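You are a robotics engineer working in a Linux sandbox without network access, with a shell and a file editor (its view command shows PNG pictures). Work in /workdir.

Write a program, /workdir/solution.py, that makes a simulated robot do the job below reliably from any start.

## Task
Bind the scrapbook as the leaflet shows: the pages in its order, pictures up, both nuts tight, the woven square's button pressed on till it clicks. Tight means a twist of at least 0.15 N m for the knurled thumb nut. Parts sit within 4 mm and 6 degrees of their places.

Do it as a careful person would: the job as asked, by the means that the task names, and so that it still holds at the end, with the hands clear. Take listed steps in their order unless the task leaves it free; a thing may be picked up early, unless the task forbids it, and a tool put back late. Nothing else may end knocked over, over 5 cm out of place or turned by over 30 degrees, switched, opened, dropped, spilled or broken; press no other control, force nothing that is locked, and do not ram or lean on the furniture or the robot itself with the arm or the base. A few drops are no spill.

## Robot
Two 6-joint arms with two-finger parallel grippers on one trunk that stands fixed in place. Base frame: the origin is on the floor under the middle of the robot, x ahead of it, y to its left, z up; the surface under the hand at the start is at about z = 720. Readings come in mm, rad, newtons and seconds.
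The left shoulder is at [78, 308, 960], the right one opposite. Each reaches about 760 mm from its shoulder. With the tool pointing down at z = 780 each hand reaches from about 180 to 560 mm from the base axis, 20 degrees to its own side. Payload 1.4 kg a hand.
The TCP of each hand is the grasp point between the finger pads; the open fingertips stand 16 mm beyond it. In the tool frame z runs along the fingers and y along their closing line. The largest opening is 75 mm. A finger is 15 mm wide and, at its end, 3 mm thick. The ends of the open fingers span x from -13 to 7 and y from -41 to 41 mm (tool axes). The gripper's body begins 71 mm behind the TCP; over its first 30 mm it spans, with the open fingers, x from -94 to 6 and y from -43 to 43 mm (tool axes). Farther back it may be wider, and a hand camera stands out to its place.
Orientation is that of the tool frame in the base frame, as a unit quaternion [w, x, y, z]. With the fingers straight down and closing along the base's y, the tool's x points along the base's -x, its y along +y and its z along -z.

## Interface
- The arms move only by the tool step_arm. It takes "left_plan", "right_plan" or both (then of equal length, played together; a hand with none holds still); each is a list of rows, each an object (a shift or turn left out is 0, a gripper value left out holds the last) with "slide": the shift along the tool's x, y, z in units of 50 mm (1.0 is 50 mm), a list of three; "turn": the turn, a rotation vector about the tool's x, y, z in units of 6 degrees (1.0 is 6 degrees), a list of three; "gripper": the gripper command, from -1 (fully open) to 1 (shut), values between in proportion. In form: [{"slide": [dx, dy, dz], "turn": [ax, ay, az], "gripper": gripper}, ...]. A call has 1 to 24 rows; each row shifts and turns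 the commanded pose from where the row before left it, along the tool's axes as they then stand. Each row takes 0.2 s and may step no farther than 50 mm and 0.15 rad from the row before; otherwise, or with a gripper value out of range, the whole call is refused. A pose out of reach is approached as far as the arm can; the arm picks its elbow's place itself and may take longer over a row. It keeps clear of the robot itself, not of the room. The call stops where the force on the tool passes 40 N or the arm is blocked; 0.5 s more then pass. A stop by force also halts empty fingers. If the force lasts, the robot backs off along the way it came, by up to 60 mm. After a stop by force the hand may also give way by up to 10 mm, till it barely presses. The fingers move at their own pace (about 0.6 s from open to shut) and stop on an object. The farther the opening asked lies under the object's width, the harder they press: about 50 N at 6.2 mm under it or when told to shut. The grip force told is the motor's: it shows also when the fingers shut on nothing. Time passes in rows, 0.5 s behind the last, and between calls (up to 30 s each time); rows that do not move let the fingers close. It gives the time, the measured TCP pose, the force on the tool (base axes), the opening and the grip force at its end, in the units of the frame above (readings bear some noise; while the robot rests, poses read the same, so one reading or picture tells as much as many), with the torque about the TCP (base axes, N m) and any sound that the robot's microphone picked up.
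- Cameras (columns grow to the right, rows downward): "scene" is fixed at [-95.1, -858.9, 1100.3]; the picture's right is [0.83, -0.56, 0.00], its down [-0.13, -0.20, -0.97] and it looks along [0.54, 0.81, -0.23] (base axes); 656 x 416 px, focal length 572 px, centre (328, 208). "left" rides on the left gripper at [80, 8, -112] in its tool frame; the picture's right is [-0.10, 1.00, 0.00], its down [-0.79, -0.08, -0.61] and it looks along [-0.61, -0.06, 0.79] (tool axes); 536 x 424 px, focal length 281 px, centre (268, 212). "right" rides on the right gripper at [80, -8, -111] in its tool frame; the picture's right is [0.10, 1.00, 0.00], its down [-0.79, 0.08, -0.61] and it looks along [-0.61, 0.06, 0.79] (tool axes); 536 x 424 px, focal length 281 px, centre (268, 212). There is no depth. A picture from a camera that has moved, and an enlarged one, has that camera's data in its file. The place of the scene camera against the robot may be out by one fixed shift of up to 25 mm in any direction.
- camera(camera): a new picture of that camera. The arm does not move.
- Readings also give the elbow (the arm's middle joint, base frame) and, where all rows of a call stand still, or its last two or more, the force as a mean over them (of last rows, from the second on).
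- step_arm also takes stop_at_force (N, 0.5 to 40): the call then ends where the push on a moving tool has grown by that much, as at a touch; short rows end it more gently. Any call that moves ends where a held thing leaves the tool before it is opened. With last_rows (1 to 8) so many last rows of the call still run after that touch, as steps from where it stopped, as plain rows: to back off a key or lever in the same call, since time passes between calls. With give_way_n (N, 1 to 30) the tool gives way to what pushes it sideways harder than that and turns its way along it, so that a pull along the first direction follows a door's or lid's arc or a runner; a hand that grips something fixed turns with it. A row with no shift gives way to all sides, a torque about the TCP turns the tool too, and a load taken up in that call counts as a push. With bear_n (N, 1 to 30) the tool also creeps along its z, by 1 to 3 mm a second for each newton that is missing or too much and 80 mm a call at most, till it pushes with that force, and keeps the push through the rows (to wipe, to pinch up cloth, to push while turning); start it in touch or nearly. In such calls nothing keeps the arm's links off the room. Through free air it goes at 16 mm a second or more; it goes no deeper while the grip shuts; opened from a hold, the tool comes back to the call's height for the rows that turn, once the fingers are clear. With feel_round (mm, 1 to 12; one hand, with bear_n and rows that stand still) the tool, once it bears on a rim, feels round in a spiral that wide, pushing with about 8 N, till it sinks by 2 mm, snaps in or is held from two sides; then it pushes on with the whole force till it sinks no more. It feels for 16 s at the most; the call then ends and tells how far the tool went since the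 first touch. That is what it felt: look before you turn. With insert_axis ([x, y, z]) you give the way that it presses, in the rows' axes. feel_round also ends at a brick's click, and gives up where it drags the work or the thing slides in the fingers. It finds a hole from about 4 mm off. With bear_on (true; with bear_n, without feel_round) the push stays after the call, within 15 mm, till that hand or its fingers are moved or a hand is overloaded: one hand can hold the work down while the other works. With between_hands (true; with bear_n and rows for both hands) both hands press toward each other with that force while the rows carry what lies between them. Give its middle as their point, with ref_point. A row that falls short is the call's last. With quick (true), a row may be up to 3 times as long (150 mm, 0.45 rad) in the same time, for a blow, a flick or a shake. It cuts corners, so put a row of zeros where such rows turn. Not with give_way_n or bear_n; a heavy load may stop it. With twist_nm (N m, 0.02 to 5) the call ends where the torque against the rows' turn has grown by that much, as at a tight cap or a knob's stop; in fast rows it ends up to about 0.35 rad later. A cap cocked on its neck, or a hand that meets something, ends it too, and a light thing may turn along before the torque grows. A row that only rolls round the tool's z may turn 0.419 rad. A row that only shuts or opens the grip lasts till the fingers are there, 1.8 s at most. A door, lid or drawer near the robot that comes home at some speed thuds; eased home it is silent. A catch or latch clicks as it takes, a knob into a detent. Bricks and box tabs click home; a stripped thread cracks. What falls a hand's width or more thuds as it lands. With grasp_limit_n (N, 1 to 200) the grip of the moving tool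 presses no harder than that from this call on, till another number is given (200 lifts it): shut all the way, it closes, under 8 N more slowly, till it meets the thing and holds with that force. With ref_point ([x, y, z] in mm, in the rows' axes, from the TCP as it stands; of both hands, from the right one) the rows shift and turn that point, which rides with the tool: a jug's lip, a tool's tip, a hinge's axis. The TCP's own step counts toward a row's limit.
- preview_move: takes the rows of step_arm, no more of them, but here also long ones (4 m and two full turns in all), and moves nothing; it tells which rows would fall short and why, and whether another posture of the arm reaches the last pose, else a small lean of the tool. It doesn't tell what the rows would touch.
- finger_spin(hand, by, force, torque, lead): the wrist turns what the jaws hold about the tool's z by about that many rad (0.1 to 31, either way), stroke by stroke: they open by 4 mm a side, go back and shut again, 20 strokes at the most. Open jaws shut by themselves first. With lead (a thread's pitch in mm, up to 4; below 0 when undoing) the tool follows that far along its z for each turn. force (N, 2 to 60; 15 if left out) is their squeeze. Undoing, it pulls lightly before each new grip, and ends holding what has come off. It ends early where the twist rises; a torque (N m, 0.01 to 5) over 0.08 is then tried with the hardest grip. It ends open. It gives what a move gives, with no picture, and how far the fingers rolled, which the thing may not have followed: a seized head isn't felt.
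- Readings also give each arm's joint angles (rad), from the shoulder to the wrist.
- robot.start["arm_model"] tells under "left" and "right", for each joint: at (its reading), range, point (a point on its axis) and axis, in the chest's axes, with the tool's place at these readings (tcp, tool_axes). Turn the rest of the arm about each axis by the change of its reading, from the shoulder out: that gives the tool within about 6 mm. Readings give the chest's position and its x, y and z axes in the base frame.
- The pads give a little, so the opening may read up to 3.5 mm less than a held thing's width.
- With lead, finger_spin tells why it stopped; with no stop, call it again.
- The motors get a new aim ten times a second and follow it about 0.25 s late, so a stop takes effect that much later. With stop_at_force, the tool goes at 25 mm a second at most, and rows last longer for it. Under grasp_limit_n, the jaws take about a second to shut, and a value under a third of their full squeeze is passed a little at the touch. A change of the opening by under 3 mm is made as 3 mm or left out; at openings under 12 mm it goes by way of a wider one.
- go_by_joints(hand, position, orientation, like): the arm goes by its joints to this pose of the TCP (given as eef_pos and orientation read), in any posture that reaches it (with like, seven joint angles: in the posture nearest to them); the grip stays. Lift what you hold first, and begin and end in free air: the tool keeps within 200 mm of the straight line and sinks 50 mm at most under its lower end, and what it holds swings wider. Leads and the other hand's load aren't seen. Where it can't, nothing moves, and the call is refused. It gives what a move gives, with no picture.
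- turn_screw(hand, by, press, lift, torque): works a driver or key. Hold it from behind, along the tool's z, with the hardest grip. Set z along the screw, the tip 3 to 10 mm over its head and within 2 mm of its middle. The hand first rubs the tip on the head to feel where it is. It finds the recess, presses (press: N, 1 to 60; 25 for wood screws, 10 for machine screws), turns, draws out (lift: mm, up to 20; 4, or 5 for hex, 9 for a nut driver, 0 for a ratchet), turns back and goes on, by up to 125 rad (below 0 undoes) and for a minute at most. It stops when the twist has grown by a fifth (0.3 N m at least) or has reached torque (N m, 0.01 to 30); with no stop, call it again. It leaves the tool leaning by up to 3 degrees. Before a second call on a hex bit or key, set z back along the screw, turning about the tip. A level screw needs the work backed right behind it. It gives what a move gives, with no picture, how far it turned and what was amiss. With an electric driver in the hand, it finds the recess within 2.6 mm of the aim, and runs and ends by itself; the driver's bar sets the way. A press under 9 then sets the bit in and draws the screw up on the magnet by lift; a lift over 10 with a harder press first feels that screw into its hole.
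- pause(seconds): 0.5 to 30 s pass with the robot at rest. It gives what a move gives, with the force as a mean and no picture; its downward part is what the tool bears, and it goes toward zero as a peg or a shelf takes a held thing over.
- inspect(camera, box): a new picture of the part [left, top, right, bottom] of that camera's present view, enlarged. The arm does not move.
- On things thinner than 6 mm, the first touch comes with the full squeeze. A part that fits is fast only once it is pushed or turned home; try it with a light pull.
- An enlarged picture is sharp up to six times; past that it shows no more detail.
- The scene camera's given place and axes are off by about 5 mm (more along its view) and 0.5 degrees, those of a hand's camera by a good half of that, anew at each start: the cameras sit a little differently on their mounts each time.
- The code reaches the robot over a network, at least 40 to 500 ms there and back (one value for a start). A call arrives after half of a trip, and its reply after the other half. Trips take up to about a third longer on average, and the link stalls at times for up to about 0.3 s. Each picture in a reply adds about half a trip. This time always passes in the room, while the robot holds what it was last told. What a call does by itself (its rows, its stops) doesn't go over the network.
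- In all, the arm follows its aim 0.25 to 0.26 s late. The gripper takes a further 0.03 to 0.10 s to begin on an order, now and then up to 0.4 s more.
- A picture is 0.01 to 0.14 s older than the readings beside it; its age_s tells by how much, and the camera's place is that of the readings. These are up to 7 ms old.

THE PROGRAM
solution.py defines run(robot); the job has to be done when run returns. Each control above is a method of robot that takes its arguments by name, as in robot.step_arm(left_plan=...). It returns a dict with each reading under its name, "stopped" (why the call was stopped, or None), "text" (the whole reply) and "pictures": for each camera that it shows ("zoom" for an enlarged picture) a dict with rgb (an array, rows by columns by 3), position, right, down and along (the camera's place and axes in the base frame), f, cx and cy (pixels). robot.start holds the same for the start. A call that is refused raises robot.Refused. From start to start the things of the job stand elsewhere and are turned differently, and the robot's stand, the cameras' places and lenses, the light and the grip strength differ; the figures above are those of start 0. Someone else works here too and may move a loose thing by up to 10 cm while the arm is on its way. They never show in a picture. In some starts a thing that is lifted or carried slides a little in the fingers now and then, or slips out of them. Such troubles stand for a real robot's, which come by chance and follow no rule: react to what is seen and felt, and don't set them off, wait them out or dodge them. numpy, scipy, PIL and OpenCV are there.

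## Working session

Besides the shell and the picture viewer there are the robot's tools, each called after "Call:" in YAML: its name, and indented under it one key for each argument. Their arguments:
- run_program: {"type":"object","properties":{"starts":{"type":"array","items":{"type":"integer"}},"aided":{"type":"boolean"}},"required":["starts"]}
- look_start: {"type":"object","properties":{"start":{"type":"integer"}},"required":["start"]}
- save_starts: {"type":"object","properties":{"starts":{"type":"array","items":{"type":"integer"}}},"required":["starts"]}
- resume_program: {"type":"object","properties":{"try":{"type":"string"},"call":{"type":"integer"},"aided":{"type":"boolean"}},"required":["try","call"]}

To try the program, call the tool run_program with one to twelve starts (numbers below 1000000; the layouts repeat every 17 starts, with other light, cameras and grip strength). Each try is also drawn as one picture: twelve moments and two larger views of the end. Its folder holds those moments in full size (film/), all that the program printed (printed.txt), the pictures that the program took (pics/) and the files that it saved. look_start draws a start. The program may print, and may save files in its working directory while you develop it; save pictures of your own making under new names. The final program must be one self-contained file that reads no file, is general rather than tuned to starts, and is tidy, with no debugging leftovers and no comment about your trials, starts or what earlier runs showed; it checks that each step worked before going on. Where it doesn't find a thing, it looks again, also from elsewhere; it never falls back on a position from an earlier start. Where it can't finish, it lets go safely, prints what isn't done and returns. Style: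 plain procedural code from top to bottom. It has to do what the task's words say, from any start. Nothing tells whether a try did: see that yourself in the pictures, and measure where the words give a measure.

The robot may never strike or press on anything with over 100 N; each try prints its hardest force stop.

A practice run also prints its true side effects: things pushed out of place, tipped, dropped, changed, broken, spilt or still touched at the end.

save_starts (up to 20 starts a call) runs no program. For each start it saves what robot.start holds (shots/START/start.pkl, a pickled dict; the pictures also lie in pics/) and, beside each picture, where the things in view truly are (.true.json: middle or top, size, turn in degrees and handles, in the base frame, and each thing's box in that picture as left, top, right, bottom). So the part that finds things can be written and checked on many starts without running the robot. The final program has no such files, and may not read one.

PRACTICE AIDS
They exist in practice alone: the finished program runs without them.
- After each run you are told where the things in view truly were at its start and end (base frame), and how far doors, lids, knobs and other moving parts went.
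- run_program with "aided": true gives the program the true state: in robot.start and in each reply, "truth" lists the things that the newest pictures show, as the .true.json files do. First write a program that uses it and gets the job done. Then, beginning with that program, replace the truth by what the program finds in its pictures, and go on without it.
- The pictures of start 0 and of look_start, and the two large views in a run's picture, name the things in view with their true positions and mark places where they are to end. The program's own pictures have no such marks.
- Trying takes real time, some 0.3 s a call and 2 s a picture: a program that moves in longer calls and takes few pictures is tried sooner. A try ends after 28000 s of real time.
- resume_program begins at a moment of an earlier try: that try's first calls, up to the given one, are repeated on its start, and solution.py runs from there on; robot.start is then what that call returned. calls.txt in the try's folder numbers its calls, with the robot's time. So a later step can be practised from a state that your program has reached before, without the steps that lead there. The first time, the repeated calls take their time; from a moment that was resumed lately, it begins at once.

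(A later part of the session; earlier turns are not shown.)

Call:
run_program:
  starts: [13,30,4,7]
  aided: true

```text
start 13: the program ran to its end; ended at 95 s after 55 calls; force stops 0; side effects: none; picture: runs/010_start13/film.png
truly, at the start (base frame, mm): red scrapbook page middle [516.0, -208.0, 797.0], turned 180.0 degrees; spine spacer middle [485.0, 320.0, 735.0], turned -91.0 degrees; orange scrapbook page middle [348.0, -208.0, 797.0], turned 180.0 degrees; spine spacer middle [485.0, 276.0, 735.0], turned -90.0 degrees; yellow scrapbook page middle [432.0, -208.0, 797.0], turned 180.0 degrees; spine spacer middle [485.0, 232.0, 735.0], turned -89.0 degrees; green scrapbook page middle [474.0, -208.0, 797.0], turned -180.0 degrees; spine spacer middle [485.0, 188.0, 735.0], turned -91.0 degrees; purple scrapbook page middle [390.0, -208.0, 797.0], turned -180.0 degrees; spine spacer middle [485.0, 144.0, 735.0], turned -90.0 degrees; scrapbook front cover middle [555.0, -208.0, 792.0], turned 180.0 degrees; woven square middle [374.0, 302.0, 737.0], turned -91.0 degrees; wooden button middle [351.0, 89.0, 725.0], turned 10.0 degrees; knurled thumb nut middle [528.0, -54.0, 726.0], turned 145.0 degrees; knurled thumb nut middle [319.0, 22.0, 726.0], turned -27.0 degrees; long stem middle [490.0, -498.0, 791.0], turned -90.0 degrees
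truly, at the end (base frame, mm): red scrapbook page middle [516.0, -208.0, 797.0], turned 180.0 degrees; spine spacer middle [485.0, 320.0, 735.0], turned -91.0 degrees; orange scrapbook page middle [437.0, -13.0, 747.0], turned -91.0 degrees; spine spacer middle [485.0, 276.0, 735.0], turned -90.0 degrees; yellow scrapbook page middle [433.0, -17.0, 742.0], turned -84.0 degrees; spine spacer middle [485.0, 232.0, 735.0], turned -89.0 degrees; green scrapbook page middle [438.0, -15.0, 752.0], turned -92.0 degrees; spine spacer middle [485.0, 188.0, 735.0], turned -91.0 degrees; purple scrapbook page middle [390.0, -208.0, 797.0], turned -180.0 degrees; spine spacer middle [485.0, 144.0, 735.0], turned -90.0 degrees; scrapbook front cover middle [555.0, -208.0, 792.0], turned 180.0 degrees; woven square middle [374.0, 302.0, 737.0], turned -91.0 degrees; wooden button middle [351.0, 89.0, 725.0], turned 10.0 degrees; knurled thumb nut middle [528.0, -54.0, 726.0], turned 145.0 degrees; knurled thumb nut middle [319.0, 22.0, 726.0], turned -27.0 degrees; scrapbook back cover middle [445.0, 17.0, 756.0], turned -90.0 degrees
['shut', 4.1, 50.2, 0.46, 'up', 870.9, 3.7, -1.4, 'out', 3.7, 3.7, 3.7, 3.7] True
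['shut', 4.1, 49.7, 0.35, 'up', 872.8, 3.7, -1.9, 'out', 3.7, 3.7, 3.7, 3.7] True
['shut', 4.1, 49.6, 0.39, 'up', 869.5, 3.7, -1.8, 'out', 3.7, 3.7, 3.7, 3.7] True

start 30: the program ran to its end; ended at 99 s after 55 calls; force stops 0; side effects: none; picture: runs/010_start30/film.png
truly, at the start (base frame, mm): red scrapbook page middle [516.0, -208.0, 797.0], turned 180.0 degrees; spine spacer middle [485.0, 320.0, 735.0], turned -91.0 degrees; orange scrapbook page middle [348.0, -208.0, 797.0], turned 180.0 degrees; spine spacer middle [485.0, 276.0, 735.0], turned -90.0 degrees; yellow scrapbook page middle [432.0, -208.0, 797.0], turned 180.0 degrees; spine spacer middle [485.0, 232.0, 735.0], turned -89.0 degrees; green scrapbook page middle [474.0, -208.0, 797.0], turned -180.0 degrees; spine spacer middle [485.0, 188.0, 735.0], turned -91.0 degrees; purple scrapbook page middle [390.0, -208.0, 797.0], turned -180.0 degrees; spine spacer middle [485.0, 144.0, 735.0], turned -90.0 degrees; scrapbook front cover middle [555.0, -208.0, 792.0], turned 180.0 degrees; woven square middle [374.0, 302.0, 737.0], turned -91.0 degrees; wooden button middle [351.0, 89.0, 725.0], turned 10.0 degrees; knurled thumb nut middle [528.0, -54.0, 726.0], turned 145.0 degrees; knurled thumb nut middle [319.0, 22.0, 726.0], turned -27.0 degrees; scrapbook back cover middle [445.0, 17.0, 756.0], turned -90.0 degrees
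truly, at the end (base frame, mm): red scrapbook page middle [516.0, -208.0, 797.0], turned 180.0 degrees; spine spacer middle [485.0, 320.0, 735.0], turned -91.0 degrees; orange scrapbook page middle [430.0, -25.0, 747.0], turned -89.0 degrees; spine spacer middle [485.0, 276.0, 735.0], turned -90.0 degrees; yellow scrapbook page middle [439.0, -5.0, 742.0], turned -90.0 degrees; spine spacer middle [485.0, 232.0, 735.0], turned -89.0 degrees; green scrapbook page middle [435.0, -11.0, 752.0], turned -91.0 degrees; spine spacer middle [485.0, 188.0, 735.0], turned -91.0 degrees; purple scrapbook page middle [390.0, -208.0, 797.0], turned -180.0 degrees; spine spacer middle [485.0, 144.0, 735.0], turned -90.0 degrees; scrapbook front cover middle [555.0, -208.0, 792.0], turned 180.0 degrees; woven square middle [374.0, 302.0, 737.0], turned -91.0 degrees; wooden button middle [351.0, 89.0, 725.0], turned 10.0 degrees; knurled thumb nut middle [528.0, -54.0, 726.0], turned 145.0 degrees; knurled thumb nut middle [319.0, 22.0, 726.0], turned -27.0 degrees; scrapbook back cover middle [445.0, 17.0, 756.0], turned -90.0 degrees
['shut', 4.2, 50.5, 0.42, 'up', 866.6, 1.5, -3.2, 'out', 1.2, 1.2, 1.2, 1.2] True
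['shut', 4.2, 49.6, 0.4, 'up', 873.6, 3.9, -1.5, 'out', 3.9, 3.9, 3.9, 3.9] True
['shut', 4.2, 49.9, 0.43, 'up', 870.4, 3.9, -1.7, 'out', 3.9, 3.9, 3.9, 3.9] True

start 4: the program ran to its end; ended at 107 s after 55 calls; force stops 0; side effects: none; picture: runs/010_start4/film.png
truly, at the start (base frame, mm): red scrapbook page middle [516.0, -308.0, 797.0], turned 180.0 degrees; spine spacer middle [485.0, 220.0, 735.0], turned -91.0 degrees; orange scrapbook page middle [348.0, -308.0, 797.0], turned 180.0 degrees; spine spacer middle [485.0, 176.0, 735.0], turned -90.0 degrees; yellow scrapbook page middle [432.0, -308.0, 797.0], turned 180.0 degrees; spine spacer middle [485.0, 132.0, 735.0], turned -89.0 degrees; green scrapbook page middle [474.0, -308.0, 797.0], turned -180.0 degrees; spine spacer middle [485.0, 88.0, 735.0], turned -91.0 degrees; purple scrapbook page middle [390.0, -308.0, 797.0], turned -180.0 degrees; spine spacer middle [485.0, 44.0, 735.0], turned -90.0 degrees; scrapbook front cover middle [555.0, -308.0, 792.0], turned 180.0 degrees; woven square middle [374.0, 195.0, 737.0], turned -78.0 degrees; wooden button middle [352.0, 118.0, 725.0], turned -148.0 degrees; knurled thumb nut middle [291.0, 234.0, 726.0], turned 166.0 degrees; knurled thumb nut middle [351.0, -10.0, 726.0], turned -17.0 degrees; yellow bead middle [330.0, -563.0, 727.0], turned 0.0 degrees
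truly, at the end (base frame, mm): red scrapbook page middle [516.0, -308.0, 797.0], turned 180.0 degrees; spine spacer middle [485.0, 220.0, 735.0], turned -91.0 degrees; orange scrapbook page middle [438.0, -113.0, 747.0], turned -94.0 degrees; spine spacer middle [485.0, 176.0, 735.0], turned -90.0 degrees; yellow scrapbook page middle [438.0, -113.0, 742.0], turned -92.0 degrees; spine spacer middle [485.0, 132.0, 735.0], turned -89.0 degrees; green scrapbook page middle [434.0, -120.0, 752.0], turned -95.0 degrees; spine spacer middle [485.0, 88.0, 735.0], turned -91.0 degrees; purple scrapbook page middle [390.0, -308.0, 797.0], turned -180.0 degrees; spine spacer middle [485.0, 44.0, 735.0], turned -90.0 degrees; scrapbook front cover middle [555.0, -308.0, 792.0], turned 180.0 degrees; woven square middle [374.0, 195.0, 737.0], turned -78.0 degrees; wooden button middle [352.0, 118.0, 725.0], turned -148.0 degrees; knurled thumb nut middle [291.0, 234.0, 726.0], turned 166.0 degrees; knurled thumb nut middle [351.0, -10.0, 726.0], turned -17.0 degrees; scrapbook back cover middle [445.0, -83.0, 756.0], turned -90.0 degrees
['shut', 4.0, 52.7, -0.37, 'up', 871.0, 3.7, -1.8, 'out', 3.7, 3.7, 3.7, 3.7] True
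['shut', 4.0, 52.1, -0.38, 'up', 872.6, 3.7, -1.4, 'out', 3.7, 3.7, 3.7, 3.7] True
['shut', 4.0, 52.3, -0.35, 'up', 869.7, 3.7, -2.4, 'out', 3.7, 3.7, 3.7, 3.7] True

start 7: the program ran to its end; ended at 95 s after 55 calls; force stops 0; side effects: none; picture: runs/010_start7/film.png
truly, at the start (base frame, mm): red scrapbook page middle [516.0, -258.0, 797.0], turned 180.0 degrees; spine spacer middle [485.0, 270.0, 735.0], turned -91.0 degrees; orange scrapbook page middle [348.0, -258.0, 797.0], turned 180.0 degrees; spine spacer middle [485.0, 226.0, 735.0], turned -90.0 degrees; yellow scrapbook page middle [432.0, -258.0, 797.0], turned 180.0 degrees; spine spacer middle [485.0, 182.0, 735.0], turned -89.0 degrees; green scrapbook page middle [474.0, -258.0, 797.0], turned -180.0 degrees; spine spacer middle [485.0, 138.0, 735.0], turned -91.0 degrees; purple scrapbook page middle [390.0, -258.0, 797.0], turned -180.0 degrees; spine spacer middle [485.0, 94.0, 735.0], turned -90.0 degrees; scrapbook front cover middle [555.0, -258.0, 792.0], turned 180.0 degrees; woven square middle [365.0, 253.0, 737.0], turned -84.0 degrees; wooden button middle [408.0, 137.0, 725.0], turned 164.0 degrees; knurled thumb nut middle [488.0, -179.0, 726.0], turned -108.0 degrees; knurled thumb nut middle [393.0, -144.0, 726.0], turned -172.0 degrees; yellow bead middle [330.0, -463.0, 727.0], turned 0.0 degrees
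truly, at the end (base frame, mm): red scrapbook page middle [516.0, -258.0, 797.0], turned 180.0 degrees; spine spacer middle [485.0, 270.0, 735.0], turned -91.0 degrees; orange scrapbook page middle [436.0, -62.0, 747.0], turned -94.0 degrees; spine spacer middle [485.0, 226.0, 735.0], turned -90.0 degrees; yellow scrapbook page middle [437.0, -64.0, 742.0], turned -94.0 degrees; spine spacer middle [485.0, 182.0, 735.0], turned -89.0 degrees; green scrapbook page middle [435.0, -66.0, 752.0], turned -93.0 degrees; spine spacer middle [485.0, 138.0, 735.0], turned -91.0 degrees; purple scrapbook page middle [390.0, -258.0, 797.0], turned -180.0 degrees; spine spacer middle [485.0, 94.0, 735.0], turned -90.0 degrees; scrapbook front cover middle [555.0, -258.0, 792.0], turned 180.0 degrees; woven square middle [365.0, 253.0, 737.0], turned -84.0 degrees; wooden button middle [408.0, 137.0, 725.0], turned 164.0 degrees; knurled thumb nut middle [393.0, -144.0, 726.0], turned -172.0 degrees; scrapbook back cover middle [445.0, -33.0, 756.0], turned -90.0 degrees; scrapbook leaflet middle [689.0, 51.0, 853.0], turned -88.0 degrees
['shut', 3.9, 54.0, -0.42, 'up', 871.4, 3.9, -0.9, 'out', 3.9, 3.9, 3.9, 3.9] True
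['shut', 3.9, 53.7, -0.49, 'up', 872.2, 3.9, -1.3, 'out', 3.9, 3.9, 3.9, 3.9] True
['shut', 3.9, 53.8, -0.42, 'up', 869.6, 3.9, -0.6, 'out', 3.9, 3.9, 3.9, 3.9] True
```

```bash
cd /workdir && ls && ls runs | tail && cat base.py
```

```text
an1.py
an2.py
an3.py
base.py
kin.py
mont.py
obs1.pkl
pics
runs
search1.py
shots
solution.py
start0
t1.py
t2.py
x1.py
x2.py
x3.py
x4.py
x5.py
003_start0
004_start13
005_start4
006_start4
007_start4
009_start13
010_start13
010_start30
010_start4
010_start7
import numpy as np, time, json, pickle
import cv2
from scipy.spatial.transform import Rotation as Rot
from PIL import Image
np.set_printoptions(precision=2, suppress=True, linewidth=200)
J=[0,1,3,4,5,6]
S={}
def qR(q): return Rot.from_quat([q[1],q[2],q[3],q[0]]).as_matrix()
def rod(a,t):
    K=np.array([[0,-a[2],a[1]],[a[2],0,-a[0]],[-a[1],a[0],0]])
    return np.eye(3)+np.sin(t)*K+(1-np.cos(t))*K@K
def Rx(d): return rod([1,0,0],np.radians(d))
def Ry(d): return rod([0,1,0],np.radians(d))
def Rz(d): return rod([0,0,1],np.radians(d))
def logR(R): return Rot.from_matrix(R).as_rotvec()
def expR(v): return Rot.from_rotvec(v).as_matrix()
DOWN=np.diag([-1.,1,-1])
def model(start,h):
    m=start['arm_model'][h]
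    ax=np.array(m['axis'])[J]; ax/=np.linalg.norm(ax,axis=1)[:,None]
    U,_,V=np.linalg.svd(np.array(m['tool_axes']).T)
    return dict(at=np.array(m['at'])[J],rng=np.array(m['range'])[J],pt=np.array(m['point'])[J]+[0,0,960],ax=ax,tcp=np.array(m['tcp'])+[0,0,960],R=U@V)
def fk(m,q,full=False):
    R=np.eye(3);t=np.zeros(3);P=[];A=[]
    for i in range(6):
        P.append(R@m['pt'][i]+t);A.append(R@m['ax'][i])
        Ri=rod(m['ax'][i],q[i]-m['at'][i])
        t=t+R@(m['pt'][i]-Ri@m['pt'][i]);R=R@Ri
    p=R@m['tcp']+t
    if full: return p,R@m['R'],np.array(P),np.array(A)
    return p,R@m['R']
def jac(m,q):
    p,R,P,A=fk(m,q,True)
    return p,R,np.vstack([np.cross(A,p-P).T,A.T])
def ik(m,p,R,q0,it=60):
    q=np.array(q0,float)
    for k in range(it):
        p1,R1,Jm=jac(m,q)
        e=np.r_[p-p1,200*logR(R@R1.T)]
        if np.linalg.norm(e)<0.01: break
        Jm[3:]*=200
        dq=np.linalg.solve(Jm.T@Jm+25*np.eye(6),Jm.T@e)
        dq*=min(1,0.3/np.abs(dq).max())
        q=np.clip(q+dq,m['rng'][:,0],m['rng'][:,1])
    return q,np.linalg.norm(e)
def init(robot):
    S['robot']=robot; S['r']=robot.start; S['n']=0; S['log']=[]
    st=robot.start if 'arm_model' in robot.start else pickle.load(open('/workdir/shots/0/start.pkl','rb'))
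    for h in ('left','right'):
        S[h]=dict(m=model(st,h)); S[h]['q']=joints(h)
def joints(h): return np.array(S['r'][h+'_joint angles'])[J]
def pose(h): return np.array(S['r'][h+'_eef_pos']),qR(S['r'][h+'_orientation'])
def rows_for(h,qs):
    m=S[h]['m']; p,R=fk(m,S[h]['q']); rows=[]
    for q in qs:
        p1,R1=fk(m,q)
        rows.append({'slide':list(R.T@(p1-p)/50),'turn':list(np.degrees(logR(R.T@R1))/6)})
        p,R=p1,R1
    return rows
def play(h,qs,grip=None,**kw):
    for i in range(0,len(qs),24):
        part=qs[i:i+24]; rows=rows_for(h,part)
        if grip is not None: rows[0]['gripper']=grip
        S['r']=S['robot'].step_arm(**{h+'_plan':rows},**kw)
        S[h]['q']=np.array(part[-1])
        S['log'].append((h,np.array(part),{k:v for k,v in S['r'].items() if k not in('text','pictures')}))
        if S['r']['stopped']:
            print('STOP',S['r']['stopped']); S[h]['q']=ik(S[h]['m'],*pose(h),joints(h))[0]; return False
    return True
def jpath(h,q1,q0=None,mm=35,rad=0.12):
    m=S[h]['m']; q0=S[h]['q'] if q0 is None else q0
    n=1
    while True:
        qs=[q0+(q1-q0)*k/n for k in range(n+1)]
        P=[fk(m,q) for q in qs]
        w=max(max(np.linalg.norm(a[0]-b[0])/mm,np.linalg.norm(logR(a[1].T@b[1]))/rad) for a,b in zip(P,P[1:]))
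        if w<=1: return qs[1:]
        n=max(n+1,int(np.ceil(n*w)))
def lpath(h,p1,R1,q0=None,mm=35,rad=0.12):
    m=S[h]['m']; q=S[h]['q'] if q0 is None else q0
    p0,R0=fk(m,q); v=logR(R0.T@R1); p1=np.array(p1,float)
    n=int(max(1,np.ceil(np.linalg.norm(p1-p0)/mm),np.ceil(np.linalg.norm(v)/rad)))
    qs=[]
    for k in range(1,n+1):
        q,e=ik(m,p0+(p1-p0)*k/n,R0@expR(v*k/n),q)
        if e>1: print('ik err',e,q)
        qs.append(q)
    return qs
def solve(h,p,R):
    m=S[h]['m']; best=None
    b=m['pt'][0]; a=np.arctan2(p[1]-b[1],p[0]-b[0])*m['ax'][0][2]
    for q0 in (S[h]['q'],[a,0.6,1.3,1.2,1.57,0],[a,0.9,1.8,-0.5,1.57,1.4],[a,0.9,1.8,-0.5,1.57,-1.4]):
        q,e=ik(m,np.array(p,float),R,q0)
        if e<0.1: return q
        if best is None or e<best[0]: best=(e,q)
    print('no ik',p,best); return best[1]
def goj(h,p,R,**kw): return play(h,jpath(h,solve(h,p,R)),**kw)
def gol(h,p,R,mm=35,**kw): return play(h,lpath(h,p,R,mm=mm),**kw)
def snap(cam,box=None,name=None):
    r=S['robot'].camera(camera=cam) if box is None else S['robot'].inspect(camera=cam,box=[int(b) for b in box])
    p=r['pictures'][cam if box is None else 'zoom']
    if name:
        Image.fromarray(p['rgb']).save(name+'.png')
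        pickle.dump(dict({k:v for k,v in p.items() if k!='rgb'},cam=cam,r={k:v for k,v in S['r'].items() if k not in('text','pictures')},truth=r.get('truth')),open(name+'.pkl','wb'))
    return p
def show(tag,h):
    r=S['r']
    print(tag,r['time'],r[h+'_eef_pos'],'q',joints(h),'cmd-q mrad',((S[h]['q']-joints(h))*1000).round(0),'F',r.get(h+'_mean force',r[h+'_contact_force']),r[h+'_torque'],r[h+'_grip_width'],r[h+'_gripper_force'])
def project(c,P):
    d=np.array(P,float)-c['position']
    z=d@np.array(c['along'])
    return np.stack([c['cx']+c['f']*(d@np.array(c['right']))/z,c['cy']+c['f']*(d@np.array(c['down']))/z],-1)
def look_pose(h,target,dist,yaw=0,pitch=0,pix=(268,110)):
    c=S['robot'].start['pictures'][h] if h in S['robot'].start['pictures'] else None
    s=1 if h=='left' else -1
    pc=np.array([80,8*s,-111.]); right=np.array([-0.1*s,1,0]); down=np.array([-0.79,-0.08*s,-0.61]); along=np.array([-0.61,-0.06*s,0.79])
    d=along+right*(pix[0]-268)/281+down*(pix[1]-212)/281; d/=np.linalg.norm(d)
    R=Rz(yaw)@Ry(-pitch)@DOWN
    return np.array(target)-R@(pc+d*dist),R
```

```bash
cd /workdir && cat search1.py && cat x5.py && cat mont.py
```

```text
from base import *
import itertools,sys
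st=pickle.load(open('shots/0/start.pkl','rb'))
M={h:model(st,h) for h in('left','right')}
def aik(h,p,R):
    """analytic-ish: returns list of solutions"""
    m=M[h]; by=m['pt'][0][1]
    w=p+R@np.array([-44,0,-166.3])
    al=np.arctan2(w[1]-by,w[0]-60); rad=np.hypot(w[1]-by,w[0]-60)
    T=Rz(-np.degrees(al))@R; z=T[:,2]
    g=np.arcsin(np.clip(z[1],-1,1)); be=np.arctan2(-z[2],z[0])   # link pitch down
    r5=rad-74*np.cos(be)-20; z5=w[2]+74*np.sin(be)-960
    D=np.hypot(r5,z5); L1,L2=264,np.hypot(245,60)
    c=(L1*L1+D*D-L2*L2)/(2*L1*D)
    if abs(c)>1: return None
    up=np.arctan2(z5,r5)+np.arccos(c); q2=np.pi/2-up
    fa=np.arctan2(z5-L1*np.sin(up),r5-L1*np.cos(up))-np.arctan2(60,245)
    q4=np.pi/2-fa-q2; q5=be+fa
    best=None
    q=np.array([al*m['ax'][0][2],q2,q4,q5,np.pi/2+g*(1 if h=='left' else 1),0])
    R0=fk(m,q)[1]
    if R0[:,2]@R[:,2]<0.999: q[4]=np.pi-q[4]; R0=fk(m,q)[1]
    ang=np.arctan2(R[:,0]@R0[:,1],R[:,0]@R0[:,0])
    q[5]=ang*(1 if h=='right' else -1)
    return q
def spheres(h,q,w=6):
    p,R,P,A=fk(M[h],q,True)
    L=[]
    for z in (14,0,-20,-40,-62):
        t=3+(16-z)*0.25
        for x in np.linspace(5,-3-(16-z)*1.05,1+(16-z)//15+1):
            for s in(-1,1): L.append([x,s*(w/2+t/2),z,t/2,0])
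    for x in(-86,-60,-30,-2):
        for y in (-35,0,35):
            for z in(-79,-93): L.append([x,y,z,9,1])
    for z in(-115,-140,-166): L.append([-44,0,z,31,1])
    L.append([90,-8,-124,22,1]);L.append([40,-4,-128,10,1])
    L=np.array(L,float); L[:,:3]=L[:,:3]@R.T+p
    w6=p+R@np.array([-44,0,-166.3])
    E=[[*(w6+A[4]*55),33,2],[*(w6+A[4]*30),33,2],[*P[3],38,2],[*(P[3]+A[4]*40),30,2]]
    for t in np.linspace(0.15,1,6): E.append([*(P[3]+(P[2]-P[3])*t),38,2])
    return np.vstack([L,E])
def dbox(Sp,lo,hi):
    d=np.maximum(np.maximum(np.array(lo)-Sp[:,:3],Sp[:,:3]-np.array(hi)),0)
    return (np.linalg.norm(d,axis=1)-Sp[:,3]).min()
def dleaf(Sp,bx,by):
    n=np.array([-0.9,0,0.44]); d=(Sp[:,:3]-[bx+151,0,720])@n
    d=np.maximum(d,0); e=np.maximum(abs(Sp[:,1]-by)-210,0); f=np.maximum(Sp[:,2]-985,0)
    return (np.sqrt(d*d+e*e+f*f)-Sp[:,3]).min()
PX=[71,-97,-13,29,-55,110]
def margin(h,q): 
    r=M[h]['rng']; return min((q-r[:,0]).min(),(r[:,1]-q).min())
def grasp(phi,s,gu,gv):
    # page frame: u (spine->tab), v, n ; origin at hole line
    z=np.array([-np.sin(np.radians(phi)),np.cos(np.radians(phi)),0]); y=np.array([0,0,s*1.]); x=np.cross(y,z)
    return np.array([gu,gv,0.]),np.stack([x,y,z],1)
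RACK=np.array([[0,0,1],[0,1,0],[-1,0,0.]]).T
FLAT=np.array([[0,-1,0],[1,0,0],[0,0,1.]]).T
def evalp(bx,by,k,phi,s,gu,gv,th,ro=0):
    g,G=grasp(phi,s,gu,gv)
    out={}
    for lift in(0,30):
        q=aik('right',np.array([bx+PX[k],by-225,734+lift])+RACK@g,RACK@G)
        if q is None: return None
        out['mj_pick']=min(out.get('mj_pick',9),margin('right',q))
        if lift==0:
            out['q0']=q
            Sp=spheres('right',q,20); B=Sp[Sp[:,4]>0]
            out['c_pick']=min(dbox(B,[bx-100,by-270,720],[bx+112,by-180,869]),dleaf(Sp,bx,by),dbox(Sp,[bx+20,by-520,720],[bx+70,by-355,858]),dbox(Sp,[-60,-400,800],[180,400,860]))
    F=Rx(-th)@Ry(ro)@FLAT
    for zz in(790,768):
        q=aik('right',np.array([bx,by+58,zz])+F@g,F@G)
        if q is None: return None
        out['mj_put']=min(out.get('mj_put',9),margin('right',q))
    out['q1']=q
    Sp=spheres('right',q,10)
    c=[Sp[:,2].__sub__(Sp[:,3]).min()-720,dbox(Sp,[-60,-400,800],[180,400,860]),dbox(Sp,[bx-118,by-280,720],[bx+125,by-170,745]),dbox(Sp,[bx-48,by-80,720],[bx+48,by+66,740+5*k])+10]
    for j in range(k+1,6): c.append(dbox(Sp,[bx+PX[j]-4,by-271,720],[bx+PX[j]+2,by-179,869]))
    out['c_put']=min(c); out['c']=np.array(c)
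    return out
if __name__=='__main__':
  for bx,by in [(395,-133),(345,-83),(445,-83),(395,67),(445,17),(495,-83),(495,17)]:
   for k in (0,1,5):
    res=[]
    for phi in range(0,121,15):
      for s in(-1,1):
        for gu,gv in [(110,-33),(85,-33),(110,0),(110,33),(60,-33)]:
          for th in (0,10,18,25):
            o=evalp(bx,by,k,phi,s,gu,gv,th)
            if o: res.append((min(o['mj_pick']*200,o['mj_put']*200,o['c_pick'],o['c_put']),phi,s,gu,gv,th,o))
    res.sort(key=lambda r:-r[0])
    print(bx,by,k,' | '.join('%.0f phi%d s%d g%d,%d th%d'%r[:6] for r in [next(r for r in res if r[5]==t) for t in (0,10,18,25)]))
def run(robot):
    init(robot); h='right'
    T={t['name']:np.array(t['centre']) for t in robot.start['truth']}
    red=T['red scrapbook page']; B=np.array([red[0]-71,red[1]+225,739.])
    F=Rx(-38)@np.array([[0,-1,0],[1,0,0],[0,0,1.]]).T
    G=np.array([[0,-1,0],[0,0,1],[-1,0,0.]]).T
    g=np.array([104,-7,0]); R=Rz(90)@DOWN
    goj('left',[300,330,950],DOWN)
    for k,dx in enumerate((-13,-97,29)):
        x,y=B[0]+dx,B[1]-225
        goj(h,[x-10,y,930],R,grip=0.2); gol(h,[x,y,895],R)
        gol(h,[x,y-5,832],R,mm=10)
        play(h,[S[h]['q']],grip=1); r=S['r']; o=['shut',r[h+'_grip_width'],r[h+'_gripper_force'],r[h+'_torque'][2]]
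        ok=gol(h,[x,y-5,880],R,mm=5); r=S['r']; o+=['up',r[h+'_eef_pos'][2],r[h+'_grip_width'],r[h+'_contact_force'][2]]
        ok=ok and gol(h,[x,y-5,900],R,mm=5)
        ok=ok and gol(h,[x,y+110,900],R,mm=12); o+=['out',S['r'][h+'_grip_width']]
        if ok and k==0: snap(h,name='R0')
        for i in range(3):
            ok=ok and goj(h,B+[0,40,120]+F@g,F@G); ok=ok and gol(h,B+[0,50,70]+F@g,F@G,mm=15); o+=[S['r'][h+'_grip_width']]
            if ok and k==0 and i in(0,2): snap(h,name='R%d'%(i+1))
        print(o,ok)
        if ok:
            gol(h,B+[0,35,20]+F@g,F@G,mm=10); play(h,[S[h]['q']],grip=0.2); gol(h,B+[0,35,20]+F@(g+[50,0,0]),F@G,mm=10)
        goj(h,B+[0,20,120]+F@g,F@G)
import sys
from PIL import Image
def mont(files,out,cols=3,scale=1.0):
    ims=[Image.open(f).convert('RGB') for f in files]
    w=max(i.width for i in ims);h=max(i.height for i in ims)
    rows=(len(ims)+cols-1)//cols
    W=Image.new('RGB',(w*cols,h*rows))
    for k,i in enumerate(ims): W.paste(i,(w*(k%cols),h*(k//cols)))
    if scale!=1: W=W.resize((int(W.width*scale),int(W.height*scale)),Image.LANCZOS)
    W.save(out)
if __name__=='__main__':
    mont(sys.argv[4:],sys.argv[1],int(sys.argv[2]),float(sys.argv[3]))
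```

View /workdir/start0/pics/000_scene.png

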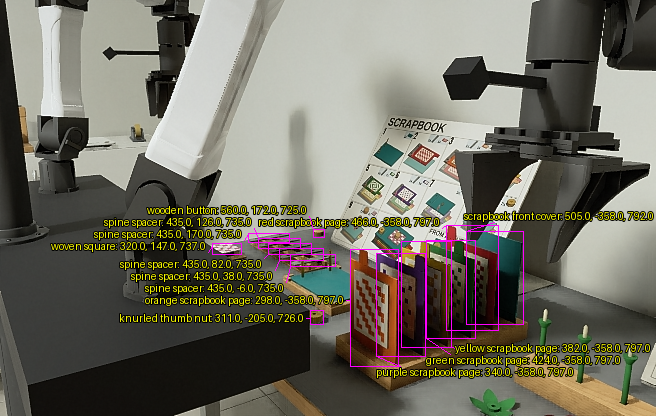

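```bash
cd /workdir && ls runs/002* runs/004* runs/005* runs/009* runs/010_start13 runs/010_start13/film shots/0 shots/0/pics; python3 mont.py /tmp/m.png 3 1 runs/010_start13/R0.png runs/010_start13/R1.png runs/010_start13/R3.png; cat shots/0/pics/*scene.true.json | head -c 3000
```

```text
runs/002_start13:
calls.txt
film
film.png
pics
printed.txt
solution.py
z_jig.png
z_l1.png
z_l2.png
z_l3.png
z_l4.png
z_l5.png
z_l6.png
z_leaf.png
z_nut.png
z_rack.png
z_sp.png
z_sq.png

runs/004_start13:
L0.pkl
L0.png
L1.pkl
L1.png
L1z.pkl
L1z.png
L2.pkl
L2.png
L2z.pkl
L2z.png
L3.pkl
L3.png
L3z.pkl
L3z.png
L5.pkl
L5.png
R0.pkl
R0.png
R1.pkl
R1.png
R2.pkl
R2.png
S0.pkl
S0.png
S0z.pkl
S0z.png
S1z.pkl
S1z.png
S2z.pkl
S2z.png
calls.txt
film
film.png
pics
printed.txt
solution.py

runs/005_start4:
A00.pkl
A00.png
A01.pkl
A01.png
A02.pkl
A02.png
A03.pkl
A03.png
A04.pkl
A04.png
A05.pkl
A05.png
A06.pkl
A06.png
A07.pkl
A07.png
A08.pkl
A08.png
A09.pkl
A09.png
A10.pkl
A10.png
A11.pkl
A11.png
A12.pkl
A12.png
A13.pkl
A13.png
A14.pkl
A14.png
A15.pkl
A15.png
A16.pkl
A16.png
A17.pkl
A17.png
A18.pkl
A18.png
A19.pkl
A19.png
A20.pkl
A20.png
A21.pkl
A21.png
A22.pkl
A22.png
A23.pkl
A23.png
B00.pkl
B00.png
B01.pkl
B01.png
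B02.pkl
B02.png
B03.pkl
B03.png
B04.pkl
B04.png
B05.pkl
B05.png
B06.pkl
B06.png
B07.pkl
B07.png
B08.pkl
B08.png
B09.pkl
B09.png
B10.pkl
B10.png
B11.pkl
B11.png
B12.pkl
B12.png
B13.pkl
B13.png
B14.pkl
B14.png
B15.pkl
B15.png
B16.pkl
B16.png
B17.pkl
B17.png
B18.pkl
B18.png
B19.pkl
B19.png
B20.pkl
B20.png
B21.pkl
B21.png
B22.pkl
B22.png
B23.pkl
B23.png
B24.pkl
B24.png
B25.pkl
B25.png
B26.pkl
B26.png
B27.pkl
B27.png
B28.pkl
B28.png
B29.pkl
B29.png
B30.pkl
B30.png
B31.pkl
B31.png
B32.pkl
B32.png
B33.pkl
B33.png
B34.pkl
B34.png
B35.pkl
B35.png
B36.pkl
B36.png
B37.pkl
B37.png
B38.pkl
B38.png
B39.pkl
B39.png
B40.pkl
B40.png
B41.pkl
B41.png
B42.pkl
B42.png
B43.pkl
B43.png
B44.pkl
B44.png
B45.pkl
B45.png
B46.pkl
B46.png
B47.pkl
B47.png
B48.pkl
B48.png
B49.pkl
B49.png
B50.pkl
B50.png
B51.pkl
B51.png
B52.pkl
B52.png
B53.pkl
B53.png
B54.pkl
B54.png
B55.pkl
B55.png
B56.pkl
B56.png
B57.pkl
B57.png
B58.pkl
B58.png
B59.pkl
B59.png
calls.txt
film
film.png
log.pkl
pics
printed.txt
solution.py

runs/009_start13:
L0.pkl
L0.png
L0z.pkl
L0z.png
L1.pkl
L1.png
L1z.pkl
L1z.png
R0.pkl
R0.png
R1.pkl
R1.png
R2.pkl
R2.png
R3.pkl
R3.png
S0.pkl
S0.png
S1.pkl
S1.png
S2.pkl
S2.png
S3.pkl
S3.png
calls.txt
film
film.png
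pics
printed.txt
solution.py

runs/010_start13:
R0.pkl
R0.png
R1.pkl
R1.png
R3.pkl
R3.png
calls.txt
film
film.png
pics
printed.txt
solution.py

runs/010_start13/film:
00_0s.png
01_5s.png
02_20s.png
03_26s.png
04_37s.png
05_43s.png
06_58s.png
07_63s.png
08_76s.png
09_82s.png
10_94s.png
11_95s.png

shots/0:
pics
start.pkl

shots/0/pics:
000_left.json
000_left.png
000_left.true.json
000_right.json
000_right.png
000_right.true.json
000_scene.json
000_scene.png
000_scene.true.json
{"time_s": 0.0, "things": [{"name": "red scrapbook page", "centre": [466.0, -358.0, 797.0], "size": [143.0, 90.0, 5.0], "yaw": 180.0, "tilt": 91, "foot_top_z": [726.0, 869.0], "box": [446, 225, 498, 330]}, {"name": "spine spacer", "centre": [435.0, 170.0, 735.0], "size": [16.0, 90.0, 3.0], "yaw": -91.0, "tilt": 0, "foot_top_z": [734.0, 737.0], "box": [248, 233, 289, 242]}, {"name": "orange scrapbook page", "centre": [298.0, -358.0, 797.0], "size": [143.0, 90.0, 5.0], "yaw": 180.0, "tilt": 91, "foot_top_z": [726.0, 869.0], "box": [350, 249, 398, 366]}, {"name": "spine spacer", "centre": [435.0, 126.0, 735.0], "size": [16.0, 90.0, 3.0], "yaw": -90.0, "tilt": 0, "foot_top_z": [734.0, 737.0], "box": [258, 238, 300, 248]}, {"name": "yellow scrapbook page", "centre": [382.0, -358.0, 797.0], "size": [143.0, 90.0, 5.0], "yaw": 180.0, "tilt": 91, "foot_top_z": [726.0, 869.0], "box": [401, 241, 451, 347]}, {"name": "spine spacer", "centre": [435.0, 82.0, 735.0], "size": [16.0, 90.0, 3.0], "yaw": -89.0, "tilt": 0, "foot_top_z": [734.0, 737.0], "box": [268, 243, 311, 254]}, {"name": "green scrapbook page", "centre": [424.0, -358.0, 797.0], "size": [143.0, 90.0, 5.0], "yaw": -180.0, "tilt": 91, "foot_top_z": [726.0, 869.0], "box": [426, 240, 475, 338]}, {"name": "spine spacer", "centre": [435.0, 38.0, 735.0], "size":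 [16.0, 90.0, 3.0], "yaw": -91.0, "tilt": 0, "foot_top_z": [734.0, 737.0], "box": [279, 248, 323, 260]}, {"name": "purple scrapbook page", "centre": [340.0, -358.0, 797.0], "size": [143.0, 90.0, 5.0], "yaw": -180.0, "tilt": 91, "foot_top_z": [726.0, 869.0], "box": [376, 253, 425, 356]}, {"name": "spine spacer", "centre": [435.0, -6.0, 735.0], "size": [16.0, 90.0, 3.0], "yaw": -90.0, "tilt": 0, "foot_top_z": [734.0, 737.0], "box": [290, 254, 335, 266]}, {"name": "scrapbook front cover", "centre": [505.0, -358.0, 792.0], "size": [133.0, 96.0, 13.0], "yaw": 180.0, "tilt": 90, "foot_top_z": [726.0, 859.0], "box": [466, 231, 523, 324]}, {"name": "woven square", "centre": [320.0, 147.0, 737.0], "size": [54.0, 54.0, 3.0], "yaw": -86.0, "tilt": 0, "foot_top_z": [736.0, 739.0], "box": [212, 243, 241, 254]}, {"name": "wooden button", "centre": [560.0, 172.0, 725.0], "size": [24.0, 24.0, 11.0], "yaw": -17.0, "tilt": 0, "foot_top_z": [720.0, 731.0], "box": [313, 229, 324, 237]}, {"name": "knurled thumb nut", "centre": [311.0, -205.0, 726.0], "size": [25.0, 25.0, 12.0], "yaw": 41.0, "tilt": 0, "foot_top_z": [720.0, 732.0], "box": [310, 310, 323, 324]}, {"name": "yellow bead", "centre": [280.0, -563.0, 727.0], "size": [15.0, 15.0, 14.0], "yaw": 0.0, "tilt": 0, "foot_top_z": [720.0, 733.0]}, {"name": "yellow bead", "centre": [280.0, -613.0, 727.0], "size": [15.0, 15.0, 14.0], "yaw": 0.0, "tilt": 0, "foot_top_z": [720.0, 733.0]}]}
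```

View /tmp/m.png

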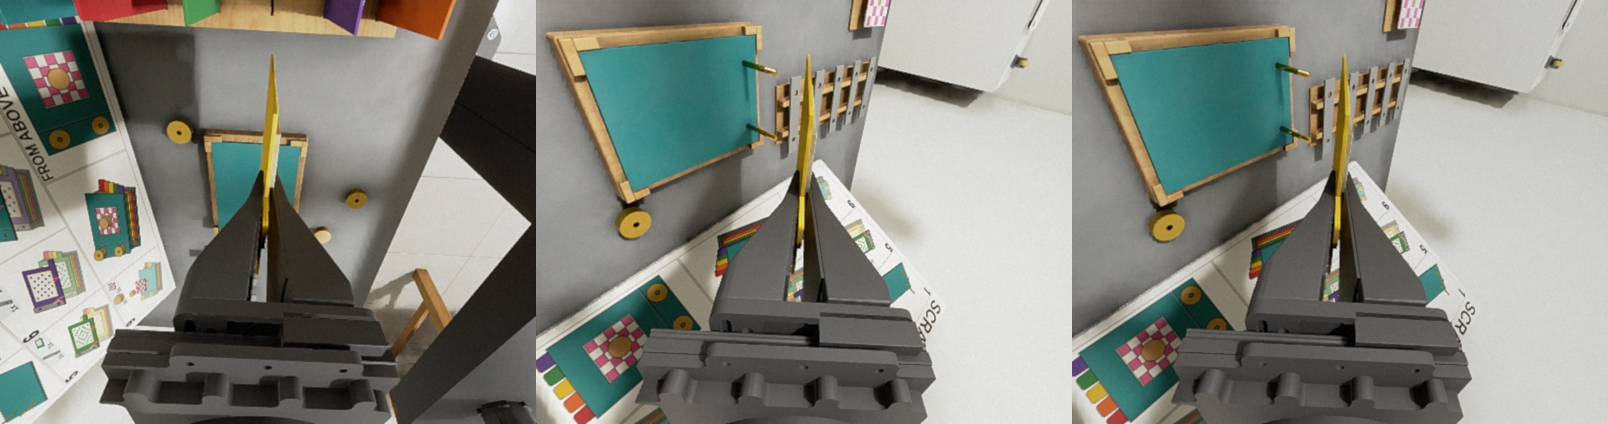

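```bash
cd /workdir && python3 mont.py /tmp/m.png 3 1 runs/009_start13/L0.png runs/009_start13/L0z.png runs/009_start13/L1z.png runs/002_start13/z_jig.png runs/002_start13/z_nut.png runs/002_start13/z_sp.png runs/002_start13/z_sq.png runs/002_start13/z_rack.png runs/002_start13/z_leaf.png; python3 -c "
from PIL import Image
print(Image.open('/tmp/m.png').size)"
```

```text
(1968, 1272)
```

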